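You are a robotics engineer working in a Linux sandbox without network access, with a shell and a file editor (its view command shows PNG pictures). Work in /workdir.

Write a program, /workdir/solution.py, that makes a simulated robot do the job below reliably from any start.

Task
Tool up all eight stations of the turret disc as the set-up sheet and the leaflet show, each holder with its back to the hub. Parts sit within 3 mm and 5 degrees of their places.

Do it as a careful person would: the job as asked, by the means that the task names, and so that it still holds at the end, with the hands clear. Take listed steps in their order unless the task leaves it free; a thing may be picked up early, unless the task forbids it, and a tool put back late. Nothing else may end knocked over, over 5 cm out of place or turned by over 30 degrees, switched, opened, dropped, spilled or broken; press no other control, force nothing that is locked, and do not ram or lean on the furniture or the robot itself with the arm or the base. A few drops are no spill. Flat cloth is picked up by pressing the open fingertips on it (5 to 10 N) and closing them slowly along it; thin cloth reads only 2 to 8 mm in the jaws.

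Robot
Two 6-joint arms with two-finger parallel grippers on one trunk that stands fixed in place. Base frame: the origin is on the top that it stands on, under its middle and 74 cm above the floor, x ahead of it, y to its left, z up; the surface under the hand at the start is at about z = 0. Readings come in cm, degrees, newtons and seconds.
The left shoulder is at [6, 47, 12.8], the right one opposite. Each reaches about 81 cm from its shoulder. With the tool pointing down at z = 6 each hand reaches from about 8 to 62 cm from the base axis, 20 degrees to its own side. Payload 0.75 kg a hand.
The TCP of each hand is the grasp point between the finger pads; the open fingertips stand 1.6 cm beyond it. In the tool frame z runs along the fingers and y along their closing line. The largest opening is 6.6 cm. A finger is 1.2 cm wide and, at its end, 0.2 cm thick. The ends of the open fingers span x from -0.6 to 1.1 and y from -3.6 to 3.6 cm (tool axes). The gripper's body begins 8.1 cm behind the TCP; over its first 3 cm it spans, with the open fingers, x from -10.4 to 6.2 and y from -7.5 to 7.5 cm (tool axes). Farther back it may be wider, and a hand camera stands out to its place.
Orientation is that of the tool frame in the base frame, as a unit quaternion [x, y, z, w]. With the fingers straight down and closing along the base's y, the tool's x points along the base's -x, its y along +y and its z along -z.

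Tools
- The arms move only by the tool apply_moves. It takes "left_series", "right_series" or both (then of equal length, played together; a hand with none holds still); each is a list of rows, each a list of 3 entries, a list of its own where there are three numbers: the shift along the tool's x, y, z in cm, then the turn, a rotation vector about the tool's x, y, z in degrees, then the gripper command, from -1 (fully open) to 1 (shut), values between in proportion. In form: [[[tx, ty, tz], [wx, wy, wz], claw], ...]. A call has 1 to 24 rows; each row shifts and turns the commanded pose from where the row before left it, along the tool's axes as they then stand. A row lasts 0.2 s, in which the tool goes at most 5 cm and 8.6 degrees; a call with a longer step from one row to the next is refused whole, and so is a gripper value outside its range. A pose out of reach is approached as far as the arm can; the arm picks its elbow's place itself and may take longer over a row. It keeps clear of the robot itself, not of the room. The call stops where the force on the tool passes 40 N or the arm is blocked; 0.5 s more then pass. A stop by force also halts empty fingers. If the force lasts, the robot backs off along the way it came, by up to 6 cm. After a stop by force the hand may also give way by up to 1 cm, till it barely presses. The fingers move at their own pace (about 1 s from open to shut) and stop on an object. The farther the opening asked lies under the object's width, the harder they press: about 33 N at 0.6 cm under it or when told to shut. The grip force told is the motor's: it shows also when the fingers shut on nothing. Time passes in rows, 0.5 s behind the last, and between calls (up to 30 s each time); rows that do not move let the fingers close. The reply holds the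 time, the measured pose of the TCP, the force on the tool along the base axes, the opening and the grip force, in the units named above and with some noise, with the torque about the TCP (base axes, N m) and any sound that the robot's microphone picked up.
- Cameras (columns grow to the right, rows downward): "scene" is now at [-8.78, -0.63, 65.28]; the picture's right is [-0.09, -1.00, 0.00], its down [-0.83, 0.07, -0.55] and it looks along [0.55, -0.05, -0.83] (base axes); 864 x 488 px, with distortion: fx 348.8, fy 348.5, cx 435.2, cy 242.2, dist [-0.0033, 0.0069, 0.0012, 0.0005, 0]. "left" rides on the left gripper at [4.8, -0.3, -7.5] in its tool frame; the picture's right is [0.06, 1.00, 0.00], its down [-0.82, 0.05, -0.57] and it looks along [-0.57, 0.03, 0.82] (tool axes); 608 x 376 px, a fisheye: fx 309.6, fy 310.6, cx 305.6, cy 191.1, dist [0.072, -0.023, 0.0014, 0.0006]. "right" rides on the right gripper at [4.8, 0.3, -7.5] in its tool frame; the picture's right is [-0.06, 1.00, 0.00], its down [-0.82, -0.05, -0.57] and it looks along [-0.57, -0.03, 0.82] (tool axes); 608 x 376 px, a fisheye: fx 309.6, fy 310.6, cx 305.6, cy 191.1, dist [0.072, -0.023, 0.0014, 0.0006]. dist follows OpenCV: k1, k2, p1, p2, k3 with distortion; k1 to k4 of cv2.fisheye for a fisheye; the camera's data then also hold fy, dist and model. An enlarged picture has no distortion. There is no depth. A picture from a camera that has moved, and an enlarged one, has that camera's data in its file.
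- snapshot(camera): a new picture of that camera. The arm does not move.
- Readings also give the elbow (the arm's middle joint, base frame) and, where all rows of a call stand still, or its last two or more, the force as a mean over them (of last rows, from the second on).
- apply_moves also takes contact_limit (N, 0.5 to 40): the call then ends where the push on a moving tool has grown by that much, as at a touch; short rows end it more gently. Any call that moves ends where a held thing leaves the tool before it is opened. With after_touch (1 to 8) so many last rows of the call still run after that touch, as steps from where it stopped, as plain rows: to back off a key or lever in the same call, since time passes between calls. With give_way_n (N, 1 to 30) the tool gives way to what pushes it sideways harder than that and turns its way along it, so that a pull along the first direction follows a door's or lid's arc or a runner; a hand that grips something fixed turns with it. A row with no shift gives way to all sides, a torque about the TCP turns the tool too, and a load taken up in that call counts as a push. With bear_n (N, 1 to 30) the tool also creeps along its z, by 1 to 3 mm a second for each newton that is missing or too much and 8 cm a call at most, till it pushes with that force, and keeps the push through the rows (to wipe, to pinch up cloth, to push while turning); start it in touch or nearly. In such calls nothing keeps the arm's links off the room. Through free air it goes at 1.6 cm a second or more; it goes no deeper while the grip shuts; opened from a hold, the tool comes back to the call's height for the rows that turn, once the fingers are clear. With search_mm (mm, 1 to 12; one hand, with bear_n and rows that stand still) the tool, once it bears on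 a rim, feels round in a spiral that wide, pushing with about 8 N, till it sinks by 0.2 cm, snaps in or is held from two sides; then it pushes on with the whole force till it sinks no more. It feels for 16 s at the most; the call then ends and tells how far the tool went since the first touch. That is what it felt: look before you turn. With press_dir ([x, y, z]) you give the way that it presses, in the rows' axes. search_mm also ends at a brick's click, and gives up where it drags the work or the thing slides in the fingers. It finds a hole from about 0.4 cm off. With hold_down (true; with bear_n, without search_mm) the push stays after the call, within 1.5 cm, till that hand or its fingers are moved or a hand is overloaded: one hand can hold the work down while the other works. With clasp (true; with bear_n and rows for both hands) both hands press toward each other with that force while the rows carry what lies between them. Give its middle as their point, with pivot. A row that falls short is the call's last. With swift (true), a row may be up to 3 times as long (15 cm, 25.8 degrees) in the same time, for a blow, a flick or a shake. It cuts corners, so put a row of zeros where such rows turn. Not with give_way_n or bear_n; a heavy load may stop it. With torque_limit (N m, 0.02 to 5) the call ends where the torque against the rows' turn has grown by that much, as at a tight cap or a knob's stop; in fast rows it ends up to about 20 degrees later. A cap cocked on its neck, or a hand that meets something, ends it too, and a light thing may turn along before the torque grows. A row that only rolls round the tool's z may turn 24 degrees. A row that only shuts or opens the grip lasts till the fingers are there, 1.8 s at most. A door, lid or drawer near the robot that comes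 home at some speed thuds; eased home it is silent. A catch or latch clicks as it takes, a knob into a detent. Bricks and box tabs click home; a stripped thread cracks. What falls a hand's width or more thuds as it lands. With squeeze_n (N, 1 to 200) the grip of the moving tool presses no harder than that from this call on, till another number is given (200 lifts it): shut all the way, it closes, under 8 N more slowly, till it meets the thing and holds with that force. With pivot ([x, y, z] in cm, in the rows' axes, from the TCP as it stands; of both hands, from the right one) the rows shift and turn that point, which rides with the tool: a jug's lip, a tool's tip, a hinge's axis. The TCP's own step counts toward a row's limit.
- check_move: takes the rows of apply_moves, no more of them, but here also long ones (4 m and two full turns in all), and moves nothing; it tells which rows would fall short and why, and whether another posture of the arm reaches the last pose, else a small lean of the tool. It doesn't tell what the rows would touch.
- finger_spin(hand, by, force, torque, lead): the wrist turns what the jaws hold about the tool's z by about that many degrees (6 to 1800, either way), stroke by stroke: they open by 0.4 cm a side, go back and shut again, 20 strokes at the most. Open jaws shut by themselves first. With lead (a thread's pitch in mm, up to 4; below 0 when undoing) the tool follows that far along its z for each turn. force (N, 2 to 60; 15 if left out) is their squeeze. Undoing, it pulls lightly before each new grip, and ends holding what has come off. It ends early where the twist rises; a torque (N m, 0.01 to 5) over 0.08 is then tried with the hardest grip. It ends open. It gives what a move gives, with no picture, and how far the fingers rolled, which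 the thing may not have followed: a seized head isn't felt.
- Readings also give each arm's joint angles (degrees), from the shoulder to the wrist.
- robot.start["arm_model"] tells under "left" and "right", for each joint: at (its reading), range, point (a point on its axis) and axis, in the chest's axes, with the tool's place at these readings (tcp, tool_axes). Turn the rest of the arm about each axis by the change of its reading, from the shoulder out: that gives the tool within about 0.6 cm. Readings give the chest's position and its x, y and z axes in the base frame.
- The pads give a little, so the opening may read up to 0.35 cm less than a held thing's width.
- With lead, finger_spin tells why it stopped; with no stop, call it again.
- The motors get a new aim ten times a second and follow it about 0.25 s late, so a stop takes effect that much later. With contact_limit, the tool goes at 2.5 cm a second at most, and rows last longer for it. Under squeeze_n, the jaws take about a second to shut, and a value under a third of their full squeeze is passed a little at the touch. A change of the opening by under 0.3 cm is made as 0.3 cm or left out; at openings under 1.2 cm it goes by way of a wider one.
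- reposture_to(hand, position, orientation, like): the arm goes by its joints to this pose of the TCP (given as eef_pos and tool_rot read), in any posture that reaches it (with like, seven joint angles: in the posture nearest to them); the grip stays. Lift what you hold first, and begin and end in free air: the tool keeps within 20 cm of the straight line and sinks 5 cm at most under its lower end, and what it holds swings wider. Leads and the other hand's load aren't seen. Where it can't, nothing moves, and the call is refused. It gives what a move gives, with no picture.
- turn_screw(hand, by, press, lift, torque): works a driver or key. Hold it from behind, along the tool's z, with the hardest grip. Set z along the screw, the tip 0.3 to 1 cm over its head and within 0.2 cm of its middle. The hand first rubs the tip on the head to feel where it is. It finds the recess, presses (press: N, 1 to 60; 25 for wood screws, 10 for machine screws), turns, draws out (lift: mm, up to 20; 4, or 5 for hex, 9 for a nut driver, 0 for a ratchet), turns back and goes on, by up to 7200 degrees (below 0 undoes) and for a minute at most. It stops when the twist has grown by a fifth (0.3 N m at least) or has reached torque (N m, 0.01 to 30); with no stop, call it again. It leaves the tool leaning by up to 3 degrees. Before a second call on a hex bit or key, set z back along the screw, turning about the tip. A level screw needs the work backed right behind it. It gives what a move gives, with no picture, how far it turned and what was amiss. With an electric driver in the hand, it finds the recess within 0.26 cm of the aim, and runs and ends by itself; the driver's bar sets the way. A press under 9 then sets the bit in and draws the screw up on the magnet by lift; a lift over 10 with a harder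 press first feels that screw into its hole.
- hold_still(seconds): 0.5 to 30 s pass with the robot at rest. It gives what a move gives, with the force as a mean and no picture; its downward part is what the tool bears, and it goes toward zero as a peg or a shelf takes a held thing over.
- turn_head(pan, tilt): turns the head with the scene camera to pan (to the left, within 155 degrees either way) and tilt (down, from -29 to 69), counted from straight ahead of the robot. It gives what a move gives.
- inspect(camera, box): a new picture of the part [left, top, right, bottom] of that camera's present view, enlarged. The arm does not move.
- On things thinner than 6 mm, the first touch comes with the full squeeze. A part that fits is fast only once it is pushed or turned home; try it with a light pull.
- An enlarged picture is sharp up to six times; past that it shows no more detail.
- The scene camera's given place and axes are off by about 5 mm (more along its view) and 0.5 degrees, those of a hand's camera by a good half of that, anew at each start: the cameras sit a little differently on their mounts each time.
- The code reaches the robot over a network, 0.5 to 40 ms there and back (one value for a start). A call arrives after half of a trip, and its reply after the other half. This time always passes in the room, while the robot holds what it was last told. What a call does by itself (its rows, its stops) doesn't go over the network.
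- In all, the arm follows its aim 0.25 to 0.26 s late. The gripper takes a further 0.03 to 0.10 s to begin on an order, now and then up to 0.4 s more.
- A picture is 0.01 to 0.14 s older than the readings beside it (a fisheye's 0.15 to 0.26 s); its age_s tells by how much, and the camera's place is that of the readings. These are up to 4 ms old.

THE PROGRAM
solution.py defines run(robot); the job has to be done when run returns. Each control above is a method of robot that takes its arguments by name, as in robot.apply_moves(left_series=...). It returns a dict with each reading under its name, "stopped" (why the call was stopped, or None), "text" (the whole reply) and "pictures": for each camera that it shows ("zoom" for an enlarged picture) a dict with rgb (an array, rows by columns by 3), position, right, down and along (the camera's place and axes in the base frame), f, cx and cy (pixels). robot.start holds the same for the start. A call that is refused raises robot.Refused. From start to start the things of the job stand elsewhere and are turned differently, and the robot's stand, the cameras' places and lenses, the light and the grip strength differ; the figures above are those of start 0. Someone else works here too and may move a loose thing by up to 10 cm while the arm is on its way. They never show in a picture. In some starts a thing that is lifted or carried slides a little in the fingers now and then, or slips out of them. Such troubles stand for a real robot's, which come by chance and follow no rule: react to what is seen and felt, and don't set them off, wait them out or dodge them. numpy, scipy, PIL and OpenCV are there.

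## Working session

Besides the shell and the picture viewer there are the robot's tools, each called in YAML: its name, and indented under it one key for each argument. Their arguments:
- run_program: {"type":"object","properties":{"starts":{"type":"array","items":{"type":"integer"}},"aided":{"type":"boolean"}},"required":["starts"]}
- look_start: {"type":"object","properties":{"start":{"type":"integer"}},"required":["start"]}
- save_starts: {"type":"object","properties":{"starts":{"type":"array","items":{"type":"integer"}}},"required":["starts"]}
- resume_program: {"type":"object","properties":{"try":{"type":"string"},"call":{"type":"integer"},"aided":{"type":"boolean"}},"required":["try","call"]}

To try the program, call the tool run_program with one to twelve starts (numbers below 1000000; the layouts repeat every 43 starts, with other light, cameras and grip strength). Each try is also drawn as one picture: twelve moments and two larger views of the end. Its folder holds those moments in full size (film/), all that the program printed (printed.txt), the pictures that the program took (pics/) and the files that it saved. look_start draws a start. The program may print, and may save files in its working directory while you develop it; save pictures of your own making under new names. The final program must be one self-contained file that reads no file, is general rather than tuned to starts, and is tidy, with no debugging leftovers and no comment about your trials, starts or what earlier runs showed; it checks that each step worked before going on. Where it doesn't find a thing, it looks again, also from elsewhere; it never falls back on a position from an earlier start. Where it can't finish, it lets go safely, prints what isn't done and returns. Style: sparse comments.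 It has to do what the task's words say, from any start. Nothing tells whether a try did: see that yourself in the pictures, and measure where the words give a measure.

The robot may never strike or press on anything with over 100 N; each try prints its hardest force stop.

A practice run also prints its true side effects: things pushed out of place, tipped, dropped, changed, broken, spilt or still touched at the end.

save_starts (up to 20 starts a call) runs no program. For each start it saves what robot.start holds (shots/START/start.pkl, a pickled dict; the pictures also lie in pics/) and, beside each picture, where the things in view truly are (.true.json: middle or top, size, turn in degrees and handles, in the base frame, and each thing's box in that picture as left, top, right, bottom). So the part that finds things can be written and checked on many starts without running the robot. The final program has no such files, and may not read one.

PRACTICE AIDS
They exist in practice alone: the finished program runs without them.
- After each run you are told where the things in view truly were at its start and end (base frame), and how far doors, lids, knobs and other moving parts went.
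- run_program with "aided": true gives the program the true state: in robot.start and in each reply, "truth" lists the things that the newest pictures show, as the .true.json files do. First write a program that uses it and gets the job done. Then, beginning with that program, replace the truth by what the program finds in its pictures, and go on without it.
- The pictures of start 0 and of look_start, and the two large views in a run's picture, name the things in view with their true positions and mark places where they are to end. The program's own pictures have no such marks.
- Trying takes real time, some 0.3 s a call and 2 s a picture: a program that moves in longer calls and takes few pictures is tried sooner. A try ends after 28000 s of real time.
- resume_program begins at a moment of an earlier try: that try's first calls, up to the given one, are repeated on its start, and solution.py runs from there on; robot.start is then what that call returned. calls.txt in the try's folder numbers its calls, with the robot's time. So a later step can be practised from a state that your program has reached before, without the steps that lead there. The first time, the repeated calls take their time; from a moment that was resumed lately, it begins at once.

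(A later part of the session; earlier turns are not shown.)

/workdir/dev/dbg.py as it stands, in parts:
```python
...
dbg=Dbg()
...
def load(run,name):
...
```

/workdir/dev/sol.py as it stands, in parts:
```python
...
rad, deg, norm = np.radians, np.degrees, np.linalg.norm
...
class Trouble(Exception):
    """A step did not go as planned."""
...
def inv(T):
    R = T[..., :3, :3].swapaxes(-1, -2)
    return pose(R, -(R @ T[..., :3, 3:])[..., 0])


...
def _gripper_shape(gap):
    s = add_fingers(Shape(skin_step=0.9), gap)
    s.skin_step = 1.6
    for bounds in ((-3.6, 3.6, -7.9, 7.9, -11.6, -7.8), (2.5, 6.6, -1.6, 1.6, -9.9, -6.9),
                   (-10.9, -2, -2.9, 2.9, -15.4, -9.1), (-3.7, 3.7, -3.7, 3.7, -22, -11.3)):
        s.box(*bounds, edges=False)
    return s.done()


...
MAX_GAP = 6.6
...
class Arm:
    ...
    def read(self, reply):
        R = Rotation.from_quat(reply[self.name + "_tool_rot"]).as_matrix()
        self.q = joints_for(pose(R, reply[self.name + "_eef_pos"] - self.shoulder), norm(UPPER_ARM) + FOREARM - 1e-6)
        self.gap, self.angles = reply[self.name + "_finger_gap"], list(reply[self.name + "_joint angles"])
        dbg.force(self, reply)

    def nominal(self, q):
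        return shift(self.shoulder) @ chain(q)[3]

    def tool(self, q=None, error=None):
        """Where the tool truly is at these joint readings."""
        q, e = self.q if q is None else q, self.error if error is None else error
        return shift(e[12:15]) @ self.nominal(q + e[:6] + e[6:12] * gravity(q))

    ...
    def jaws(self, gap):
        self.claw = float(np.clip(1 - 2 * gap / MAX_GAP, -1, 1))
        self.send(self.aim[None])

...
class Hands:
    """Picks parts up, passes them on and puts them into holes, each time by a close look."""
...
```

```bash
cd /workdir; for f in runs/0{2[5-9],3?}_start*/log.txt; do n=$(grep -c 'TROUBLE.*\(left the tool\|slipped out\)' $f); if [ $n -gt 0 ]; then echo "== $f $(tail -1 $(dirname $f)/printed.txt | cut -c1-60)"; grep -E 'PLAN|TROUBLE|found' $f | grep -B1 -A1 'TROUBLE.*\(left the tool\|slipped out\)' | sed 's/  */ /g' | cut -c1-135; fi; done 2>/dev/null | tail -70; echo; grep -h "passed its limit\|blocked" runs/03*_start*/log.txt | grep TROUBLE | wc -l;  grep "passed its limit\|blocked" runs/03*_start*/log.txt | grep TROUBLE | cut -c1-150
```

```text
== runs/028_start3/log.txt Stopped because the left arm stopped: stopped in row 3 (left
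[ 210 c141 p37] PLAN black holder 1 at [24.5 -5.1 11.6], leaning 1, turned 180 cost 10.9 left > right w1.6 lean51 c0.4
[ 241 c163 p39] TROUBLE the left arm stopped: stopped in row 4 (right hand): the held thing left the tool; the commanded pose is now th
[ 270 c193 p46] found black holder 50 at [19. 5.8 1.7], leaning 90, turned 118
== runs/028_start30/log.txt All eight stations are tooled up.
[ 640 c488 p88] PLAN silver holder 8 at [43.6 18.6 7.9], leaning 1, turned 170 cost 0.1 left
[ 643 c490 p88] TROUBLE the left arm stopped: stopped in row 5 (left hand): the held thing left the tool; the commanded pose is now the
[ 657 c509 p93] found silver holder 28 at [45.8 31.5 3.2], leaning 180, turned 164
== runs/030_start11/log.txt All eight stations are tooled up.
[ 400 c311 p61] PLAN black holder 1 at [42.2 12.9 3.5], leaning 0, turned -90 cost 6.9 left w3.6 lean45 c1.9 > right w1.2 lean51 c0.4
[ 425 c330 p62] TROUBLE the left arm stopped: stopped in row 1 (left hand): the held thing left the tool; the commanded pose is now the
[ 451 c361 p71] found black holder 41 at [42.1 12.9 3.5], leaning 2, turned -91
== runs/031_start53/log.txt All eight stations are tooled up.
[ 990 c775 p129] PLAN black drill 5 at [ 38.3 -39.3 10.4], leaning 0, turned 60 cost 0.8 right
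[ 993 c777 p129] TROUBLE the right arm stopped: stopped in row 10 (right hand): the held thing left the tool; the commanded pose is now
[1004 c793 p133] found black drill 54 at [ 49.5 -30.3 0.9], leaning 90, turned 24
== runs/031_start59/log.txt All eight stations are tooled up.
[ 866 c692 p121] PLAN brass sleeve 8 at [12.6 -7.5 1.9], leaning 0, turned -0 cost 3.4 left w2.7 lean30 c1.0
[ 896 c711 p122] TROUBLE the left arm stopped: stopped in row 2 (left hand): the held thing left the tool; the commanded pose is now th
[ 930 c746 p131] found brass sleeve 17 at [ 8.1 -13.1 1.9], leaning 180, turned -0
== runs/033_start51/log.txt All eight stations are tooled up.
[ 444 c324 p64] PLAN silver holder 8 at [28.7 24. 4. ], leaning 0, turned -90 cost 1.5 left w3.6 lean15 c0.7
[ 496 c341 p65] TROUBLE the left arm stopped: stopped in row 3 (left hand): the held thing left the tool; the commanded pose is now the
[ 514 c363 p71] found silver holder 46 at [28.6 24.1 3.9], leaning 0, turned -91
--
[ 596 c412 p78] PLAN silver holder 5 at [35.5 24.2 4. ], leaning 1, turned -91 cost 10.5 left w3.6 lean1 c0.9 PARK
[ 651 c431 p79] TROUBLE the left arm stopped: stopped in row 4 (left hand): the held thing left the tool; the commanded pose is now the
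[ 664 c450 p84] found silver holder 44 at [35.6 24.1 3.9], leaning 0, turned -87
--
[1108 c775 p133] PLAN brass sleeve 8 at [ 39. -54.5 1.8], leaning 0, turned -0 cost 2.8 right w2.7 lean15 c1.0
[1132 c792 p134] TROUBLE the right arm stopped: stopped in row 5 (right hand): the held thing left the tool; the commanded pose is now 
[1143 c808 p138] found brass sleeve 21 at [ 38.8 -54.5 1.9], leaning 0, turned -0
== runs/033_start55/log.txt All eight stations are tooled up.
[ 271 c197 p48] PLAN black holder 4 at [19.8 38.7 1.7], leaning 90, turned 110 cost 8.9 left w4.4 lean15 c3.1 > right w3.6 lean84 c0.3
[ 288 c209 p49] TROUBLE the left arm stopped: stopped in row 8 (left hand): the held thing left the tool; the commanded pose is now the
[ 299 c225 p53] found black holder 42 at [19.4 37.1 1.7], leaning 90, turned 120
--
[ 653 c516 p99] PLAN brass sleeve 2 at [ 45.5 -23.7 1.9], leaning 1, turned -4 cost 2.1 right w2.7 lean1 c0.6
[ 676 c530 p100] TROUBLE the right arm stopped: stopped in row 3 (right hand): the held thing left the tool; the commanded pose is now 
[ 687 c546 p104] found brass sleeve 16 at [ 45.4 -23.9 1.9], leaning 0, turned 0
== runs/035_start71/log.txt All eight stations are tooled up.
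[ 291 c206 p46] PLAN black holder 4 at [41.7 17.8 7.7], leaning 0, turned -89 cost 5.5 left > right w1.2 lean44 c0.2
[ 294 c208 p46] TROUBLE the left arm stopped: stopped in row 5 (left hand): the held thing left the tool; the commanded pose is now the
[ 306 c224 p50] found black holder 45 at [39.4 17.6 5.2], leaning 90, turned -90
--
[ 844 c653 p111] PLAN brass sleeve 2 at [ 43.4 -55.6 1.8], leaning 0, turned 0 cost 2.1 right w2.7 lean0 c0.6
[ 865 c668 p112] TROUBLE the right arm stopped: stopped in row 6 (right hand): the held thing left the tool; the commanded pose is now 
[ 873 c681 p115] found brass sleeve 19 at [ 47. -57.5 1.2], leaning 83, turned -30
== runs/035_start75/log.txt All eight stations are tooled up.
[ 284 c197 p43] PLAN black holder 1 at [29.8 28.1 7.9], leaning 2, turned -90 cost 0.1 left
[ 287 c199 p43] TROUBLE the left arm stopped: stopped in row 6 (left hand): the held thing left the tool; the commanded pose is now the
[ 303 c221 p49] found black holder 41 at [32.3 22.6 1.7], leaning 90, turned 149
== runs/036_start74/log.txt All eight stations are tooled up.
[ 268 c190 p45] PLAN black holder 1 at [ 4.9 30.3 6.5], leaning 89, turned -100 cost 4.0 left > right w3.6 lean96 c0.4
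[ 273 c192 p45] TROUBLE the left arm stopped: stopped in row 16 (left hand): the held thing left the tool; the commanded pose is now th
[ 293 c214 p50] found black holder 57 at [ 8. 11.4 1.4], leaning 90, turned -74
--
[ 386 c281 p69] PLAN black holder 4 at [13.4 11.7 1.7], leaning 90, turned -75 cost 6.4 left w4.4 lean15 c2.1 > right w3.6 lean78 c0.5
[ 428 c295 p70] TROUBLE the left arm stopped: stopped in row 8 (left hand): the held thing left the tool; the commanded pose is now the
[ 440 c311 p74] found black holder 39 at [12.6 11.6 1.7], leaning 90, turned -90
== runs/036_start81/log.txt All eight stations are tooled up.
[ 174 c122 p34] PLAN black holder 1 at [35.8 22.7 3.5], leaning 1, turned -91 cost 1.4 left w3.6 lean15 c0.7
[ 225 c140 p35] TROUBLE the left arm stopped: stopped in row 5 (left hand): the held thing left the tool; the commanded pose is now the
[ 242 c162 p41] found black holder 46 at [40.8 17.3 1.7], leaning 90, turned 132
== runs/038_start215/log.txt All eight stations are tooled up.
[ 282 c206 p48] PLAN black holder 4 at [ 8.1 22. 1.6], leaning 91, turned -159 cost 7.3 left w3.0 lean15 c2.1 > right w1.2 lean63 c0.5
[ 300 c219 p49] TROUBLE the left arm stopped: stopped in row 6 (left hand): the held thing left the tool; the commanded pose is now the
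[ 312 c235 p53] found black holder 44 at [ 8.1 22. 1.8], leaning 90, turned -160

0
```

```bash
cd /workdir; cat src/f_finder.py; sed -n '/def scene/,/def survey/p' src/e_cell.py | head -150; cat dev/exp1.py | head -30
```

```text
# ---------------------------------------------------------------- finding the parts

SURE = 7.0  # the least worth of a match that is believed
Match = collections.namedtuple("Match", "worth kind T")


class Finder:
    """Finds parts in a set of views, by their colours and their edges."""

    def __init__(self, cell, views, but=()):
        self.cell, self.views, self.things = cell, views, cell.scene(but)
        self.racks = [cell.fixed["holder rack"], cell.fixed["tool rack"]]

    def votes(self, view, P, hue):
        """1 where the view shows that hue, -1 where it shows bare table or rack, 0 where it can't tell."""
        votes = np.zeros(len(P))
        seen = view.visible(P, self.things)
        hues, eye = view.sample(view.hues, P[seen]), view.T[:3, 3]
        behind = eye + (P[seen] - eye) * (eye[2] - 0.1) / np.maximum(eye[2] - P[seen, 2:], 0.1)
        alike = [t for t in self.things
                 if t not in self.racks and hue == (t.kind.hue if isinstance(t, Part) else STEEL)]
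        plain = view.visible(behind, alike) & self.cell.on_table(behind) if len(behind) else True
        votes[seen] = 1.0 * ((hues == hue) & plain) - (hues <= BLUE)
        return votes

    def blobs(self, hue, centre, spans, most):
        """The places where the views agree on something of that hue."""
        P = grid(*spans, 0.7) + centre * [1, 1, 0]
        shape = [len(np.unique(P[:, axis])) for axis in (0, 1)]
        levels = []
        for z in (0.7, 1.7, 3.3, 5, 8.3):
            votes = np.array([self.votes(view, P + z * Z, hue) for view in self.views])
            total = (votes > 0).sum(0) ** 0.5 - (votes < 0).sum(0)
            levels.append(cv2.blur(total.clip(0).reshape(shape), (3, 3)).ravel())
        strength, found = np.max(levels, 0) + 0.2 * np.sum(levels, 0), []
        while len(found) < most and strength.max() > 0.6:
            found.append(P[strength.argmax()])
            strength[norm(P - found[-1], axis=1) < 3.2] = 0
        return found

    def possible(self, kind, T):
        """Whether the part stays out of the table and the fixtures, but for its shank."""
        P = kind.shape.skin
        P = move(T, P[P[:, 2] > 0.8] if T[2, 2] > 0.9 else P)
        return P[:, 2].min() > -0.8 and all(t.distance(P).min() > -0.9 for t in self.cell.fixed.values())

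    def judge(self, kind, place):
        """The best views of the place, the things near it, and a function that fits and rates a part there."""
        P = grid(2, 2, 1) + place
        clear = np.array([view.visible(P, self.things).mean() / norm(view.T[:3, 3] - place) for view in self.views])
        views = [self.views[i] for i in np.argsort(-clear)[:3] if clear[i] > 0.3 * clear.max()]
        near = [t for t in self.things if t.distance([place], 30)[0] < 25]
        patches = []
        for view in views:
            eye = view.T[:3, 3]
            ray = unit(place - eye)
            across = unit(np.cross(ray, view.T[:3, 1]))
            P = place + grid(6, 6, 0.3) @ [across, np.cross(ray, across), ray]
            votes = self.votes(view, P, kind.hue)
            votes = np.maximum(2 * votes, 0.5 * votes) if kind.is_drill else votes  # drills are thin, and they mirror
            patches.append((eye, eye + 2 * (P[votes != 0] - eye), votes[votes != 0] * 0.09))

        def rate(T, spread):
            fit = Fit(views, kind.shape, T, spread, near, reaches=(7, 5, 3))
            back = inv(fit.T)
            area = sum(votes @ kind.shape.hides(move(back, eye), move(back, P)) for eye, P, votes in patches)
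            worth = (0.5 * area + fit.worth) / max(1, len(views)) ** 0.5
            return Match(worth if self.possible(kind, fit.T) else 0, kind, fit.T)

        return views, near, rate

    def match(self, kind, place):
        """The likeliest pose of such a part near the place."""
        views, near, rate = self.judge(kind, place * [1, 1, 0] + (self.cell.top_at(place) + 3) * Z)
        if not views:
            return Match(0, kind, None)
        tops = {self.cell.top_at(place + step) for step in grid(2, 2, 2)}
        poses = [shift(place * [1, 1, 0] + z * Z) @ T for z in tops for T in kind.rests]
        starts = search(views, kind.shape, poses, grid(2.4, 2.4, 0.3), near)[:10]
        holes = [hole for hole in self.cell.holes(kind) if norm((hole - place)[:2]) < 4]
        poses = [pose(rz(rad(yaw)), hole) for hole in holes for yaw in range(0, 360, 360 if kind.is_round else 10)]
        starts += search(views, kind.shape, poses, grid(0.3, 0.3, 0.3), near)[:4]
        level = best_match(rate(T, [0.4, 0.4, 0.15, 0.03, 0.03, 0.15]) for _, T in starts)
        about = shift(move(level.T, kind.balance))
        poses = [about @ twist([0, 0, z, *rad(tilt) * rz(rad(way))[:, 0]]) @ inv(about) @ level.T
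                 for z in (-0.4, 0.3, 1) for tilt in (8, 20) for way in range(0, 360, 45)]
        starts = [T for _, T in search(views, kind.shape, poses, grid(1.2, 1.2, 0.3), near)[:3]] + [level.T]
        leaning = best_match(rate(T, [0.4] * 3 + [0.15] * 3) for T in starts)
        leaning = best_match([leaning] + [rate(leaning.T @ alike, [0.4] * 3 + [0.15] * 3)
                                          for alike in kind.lookalikes[1:]])
        best = leaning if 0.9 * leaning.worth > level.worth else level
        dbg("    match", kind.name, place[:2], len(views), round(best.worth, 1), dbg.describe(kind, best.T))
        return best

    def rated(self, kind, T):
        place = move(T, kind.shape.mid)
        place[2] = max(place[2], self.cell.top_at(place) + 1)
        return self.judge(kind, place)[2](T, [0.2, 0.2, 0.1, 0.02, 0.02, 0.03])

    def accept(self, matches, wanted, least):
        """Takes matches for the wanted kinds, the best first; what one explains can't bear out another."""
        found = []
        while matches and best_match(matches).worth > least:
            best = best_match(matches)
            found.append(best)
            wanted.remove(best.kind)
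            self.things.append(Part(best.kind, best.T))
            matches = [match for match in matches if match.worth > least and match.kind in wanted
                       and self.things[-1].distance(move(match.T, [match.kind.balance]))[0] > 0.3
                       and clearance(match.kind.shape, match.T[None], best.kind.shape, best.T)[0] > -0.4]
            matches = [self.rated(match.kind, match.T) if norm((match.T - best.T)[:3, 3]) < 11 else match
                       for match in matches]
        return found

    def parts(self, kinds, centre, spans):
        """Up to one match for each entry of kinds."""
        wanted, matches = list(kinds), []
        racked = [self.rated(kind, shift(hole)) for kind in kinds if kind.is_drill
                  for hole in self.cell.holes(kind) if (np.abs(hole - centre)[:2] < spans).all()]
        found = self.accept(racked, wanted, 2.5)
        for hue in (STEEL, RED, BRASS):
            alike = [kind for kind in wanted if kind.hue == hue]
            for place in self.blobs(hue, centre, spans, 2 * len(alike) + 10) if alike else []:
                matches += [self.match(kind, place) for kind in dict.fromkeys(alike)]
        return found + self.accept(matches, wanted, SURE)


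def best_match(matches):
    return max(matches, key=lambda match: match.worth)
    def scene(self, but=()):
        """All that is known to stand on the table."""
        return list(self.fixed.values()) + [p for p in self.parts if p not in but and p.T is not None and not p.arm]

    def seat(self, number):
        stack = self.stacks[number]
        return stack[-1].T @ stack[-1].kind.mouth if stack else self.fixed["disc"].T @ station(number)

    def table_area(self):
        return self.fixed["disc"].T[:3, 3] - 6 * X, (32, 60)

    def on_table(self, P):
        return (np.abs(P - self.fixed["disc"].T[:3, 3])[:, :2] < [38, 62]).all(1)

    def top_at(self, place):
        for name, top in (("disc", DISC_TOP), ("holder rack", RACK_TOP), ("tool rack", RACK_TOP)):
            thing = self.fixed.get(name)
            if thing and thing.distance([[*place[:2], 3.2]])[0] < 0:
                return top
        return 0.0

    def holes(self, kind):
        """Where such a part's frame lies in each of the racks' holes that take it."""
        holders, tools = self.fixed["holder rack"].T, self.fixed["tool rack"].T
        if kind.is_drill:
            return [move(tools, [x, y, 0.4 + kind.depth]) for x, y, radius in DRILL_HOLES
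                    if 0 < radius - kind.shank < 0.3]
        return [move(T, [x, y, RACK_TOP]) for T, holes in ((holders, HOLDER_HOLES), (tools, TOOL_HOLES))
                for x, y, radius in holes if 0.1 < radius - kind.shank < 0.3]

    def obstacles(self, arm, but=(), alone=False):
        """What the arm has to keep clear of; alone: as if the other arm were away."""
        things, other = self.scene(but) + self.unknown + self.walls, self.other(arm)
        if not alone:
            things += other.bodies()
            if other.load and other.load not in but:
                things.append(Thing(other.load.shape, other.tool() @ inv(other.grip)))
        return things

    # ------------------------------------------------------------ moving

    def route(self, arm, goal, load, room, widening):
        """Postures that lead to the goal, or None. Away from both ends the room kept widens at that rate."""
        start, things, gap = arm.q, self.obstacles(arm), arm.gap
        ends = np.array([start, goal])
        end_room, end_place = arm.clearance(ends, things, gap, load), arm.tool(ends)[:, :3, 3]

        def free(a, b):
            T = arm.tool(np.linspace(a, b, 5))
            sweep = norm(np.diff(move(T, [[0, 0, 4], [-10, 0, -12], [0, 7, -9]]), axis=0), axis=2).max(1).sum()
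            q = np.linspace(a, b, int(sweep / 1.5) + 2)
            for some in (q[2::5], q):
                if len(some):
                    away = norm(arm.tool(some)[:, None, :3, 3] - end_place, axis=2)
                    needed = (np.minimum(0.8 * end_room, end_room - 0.1) + widening * away).min(1).clip(None, room)
                    if (arm.clearance(some, things, gap, load) < needed).any():
                        return False
            return True

        def ways_out(q):
            yield q
            T = arm.tool(q)
            inward = unit((arm.shoulder - T[:3, 3]) * [1, 1, 0])
            for step in (3 * Z, 7 * Z, -6 * T[:3, 2], 7 * Z + 5 * inward, 13 * Z, 12 * Z + 10 * inward,
                         8 * Z - 8 * inward, 20 * Z + 8 * inward):
                via = arm.solve(shift(step) @ T)
                if not np.isnan(via[0]) and np.abs(via - q).max() < 1.2 and free(q, via):
                    yield via

        def length(path):
            return (np.abs(np.diff(path, axis=0)) * [3, 3, 2, 1, 1, 0.7]).max(1).sum()

        if free(start, goal):
            return [goal]
        outs, ins = list(ways_out(start)), list(ways_out(goal))
        for a, b in sorted(itertools.product(outs, ins), key=lambda via: length([start, *via, goal]))[1:30]:
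            if free(a, b):
                return [a, b, goal]
        trees = [[start, q] for q in outs], [[goal, q] for q in ins]
        for side in (0, 1) * 120:
            branch = trees[side][self.rng.integers(len(trees[side]))]
            step = self.rng.normal(size=6) * [0.4, 0.3, 0.3, 0.5, 0.4, 0.8] - [0, 0.3, 0, 0, 0, 0]
            via = (branch[-1] + self.rng.uniform(0.2, 1) * step).clip(*arm.limits.T)
            if free(branch[-1], via):
                trees[side].append(branch + [via])
                rest = min(trees[1 - side], key=lambda path: length([via, *path[::-1]]))
                if free(via, rest[-1]):
                    return (branch + [via] + rest[::-1])[::1 - 2 * side][1:]
        return None

    def travel(self, arm, goal, creep=True):
        """Goes to that posture, if there is a way. creep: a narrow one will do too, taken slowly."""
        load = arm.load and (arm.load.shape, arm.grip)
        for room, widening, speed in [(ROOM, 0.2, 3.0 if load else 4.0)] + creep * [(1.3, 0.03, 1.5)]:
            path = self.route(arm, goal, load, room, widening)
            if path is not None and arm.allowed(path):
                dbg.when(speed < 2 or len(path) > 3, "   narrow way", arm.name, len(path), speed)
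                arm.follow(path, speed)
                return True
        dbg("   no way", arm.name, path is None, deg(arm.q).round(), deg(goal).round())
        return False

    def park(self, arm):
        postures = [rad([waist * arm.side, -38, 105, 0, 75, 0]) for waist in (10, -10, 30)]
        return any(np.abs(q - arm.q).max() < 0.1 for q in postures) or any(self.travel(arm, q) for q in postures)

    def back_off(self, arm):
        """Takes the hand out of a tight place: upward with a load, or else along its fingers."""
        load, T = arm.load and (arm.load.shape, arm.grip), arm.tool()
        if arm.clearance(arm.q[None], self.obstacles(arm), arm.gap, load)[0] < 1:
            arm.line(shift(LIFT * Z if load else -APPROACH * T[:3, 2]) @ T, free=False)

    def viewpoints(self, arm, targets, distance, tilt=(0, 40), heading=(-180, 180), count=600):
        """Random postures that look at the targets, with the directions in which they look."""
        targets = np.atleast_2d(targets)[self.rng.integers(len(np.atleast_2d(targets)), size=count)]
        draw = [rad(self.rng.uniform(*limits, count)) for limits in (heading, tilt, (-180, 180))]
        R = rz(draw[0]) @ ry(np.pi - draw[1]) @ rz(draw[2])
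        eye = targets - R[:, :, 2] * self.rng.uniform(*distance, (count, 1))
        q = arm.solve(pose(R @ rx(-LOOK_ABOVE_CENTRE), eye) @ inv(arm.mount))
        ok = ~np.isnan(q[:, 0])
        return q[ok], eye[ok], targets[ok]

    def go_and_look(self, arm, options, cost, radius, but=()):
        """Goes to the cheapest viewpoint that is free and has the target in sight."""
        q, eyes, targets = options
        cost = cost + 0.25 * (np.abs(q - arm.q) * [2, 2, 1.5, 1, 1, 1]).max(1)
        things, load = self.obstacles(arm), arm.load and (arm.load.shape, arm.grip)
        tries = 0
        for i in np.argsort(cost)[:120]:
            if arm.clearance(q[i:i + 1], things, arm.gap, load)[0] < ROOM + 0.3:
                continue
            if any(t.shape.hides(move(inv(t.T), eyes[i]), move(inv(t.T), targets[i:i + 1]))[0]
                   for t in self.scene(but) + self.other(arm).bodies()):
                continue
            if self.travel(arm, q[i], creep=tries > 3):
                return self.look(arm, targets[i], radius)
            tries += 1
            if tries == 6:
                break
        raise Trouble(f"the {arm.name} arm finds no place to look from")

    def look_closely(self, arm, part):
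        """A view of the part from somewhere new, slanting down on it."""
        options = self.viewpoints(arm, part.centre, (15, 23), (25, 55), count=1200)
        alike = (unit(options[1] - part.centre) @ unit(arm.camera()[:3, 3] - part.centre)).clip(0.8)
        return self.go_and_look(arm, options, 5 * alike + self.rng.uniform(0, 0.3, len(alike)), 9, [part])

    def look(self, arm, target, radius):
        view = arm.look(target, radius)
        view.others = self.other(arm).bodies()
from sol import *
def run(robot):
    cv2.setNumThreads(1)
    job=Job(robot); job.set_up(); cell=job.cell
    for kind in (REAMER,REAMER,GOLD_DRILL):
        part=next(p for p in cell.parts if p.kind is kind)
        def down():
            for _ in range(2):
                if not part.arm: job.hands.pick(part,job.planner.picks(part)[0],job.planner.way_out(part))
            job.set_aside(part)
        job.attempt(down,1)
        def up():
            if not part.arm: job.find_lost(kind); dbg.dump('after_%d'%dbg.pics,cell)
            if part.T is None: raise Trouble('none')
            job.bring(part,job.planner.parking(part))
        job.attempt(up,2)
        job.attempt(job.clear_hands,2)
```

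```bash
cd /workdir; sed -i 's/(-10.9, -2, -2.9, 2.9, -15.4, -9.1)/(-11.4, -2, -2.9, 2.9, -15.4, -9.1)/' src/b_models.py; grep -n "11.4, -2" src/b_models.py
cat > dev/exp1.py <<'E'
"""Practice only: lets parts go in mid carry, to exercise the recovery."""
import os
import sol
from sol import *
from dbg import dbg
def run(robot):
    rng = np.random.default_rng(int(os.getcwd().split('start')[-1]))
    state = dict(left=None, drops=0)
    take, send = Hands.take, Arm.send
    def my_take(self, part, hold):
        first = part.arm is None
        ok = take(self, part, hold)
        if ok and first:
            state['left'] = rng.uniform(4, 32) if rng.random() < 0.33 and state['drops'] < 5 else None
        return ok
    def my_send(self, aims):
        if state['left'] is not None and self.load and self.load.arm is self and self.claw > 0.99:
            way = np.cumsum(norm(np.diff(np.concatenate([self.aim[None], aims])[:, :3, 3], axis=0), axis=1))
            if way[-1] > state['left'] and way[-1] > 3.5:
                k = int(np.argmax(way > state['left']))
                state['left'] = None; state['drops'] += 1
                both = aims[:k + 3]
                rows = self.rows(both)
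                for row in rows[max(k - 1, 0):]:
                    row[2] = float(np.clip(1 - 2 * (self.width + 1.0) / MAX_GAP, -1, 1))
                for first in range(0, len(rows), 24):
                    reply = self.robot.apply_moves(**{self.name + '_series': rows[first:first + 24]})
                    self.read(reply)
                    if reply['stopped']: break
                self.aim = self.nominal(self.q) if reply['stopped'] else both[-1]
                dbg('INJECT', self.load.kind.name, (self.tool() @ inv(self.grip))[:3, 3].round(1))
                self.jaws(0)
                raise Trouble('let go on purpose')
            state['left'] -= way[-1]
        send(self, aims)
    Hands.take, Arm.send = my_take, my_send
    sol.run(robot)
E
python3 build.py 301 302 303 304 305 306 307 308 309 310 311 312; cat solution.py | tail -3
```

```text
75:                   (-11.4, -2, -2.9, 2.9, -15.4, -9.1), (-3.7, 3.7, -3.7, 3.7, -22, -11.3)):
    import exp1
    try: (exp1 if os.getcwd().split('start')[-1] in ['301', '302', '303', '304', '305', '306', '307', '308', '309', '310', '311', '312'] else sol).run(robot)
    finally: dbg.close()
```

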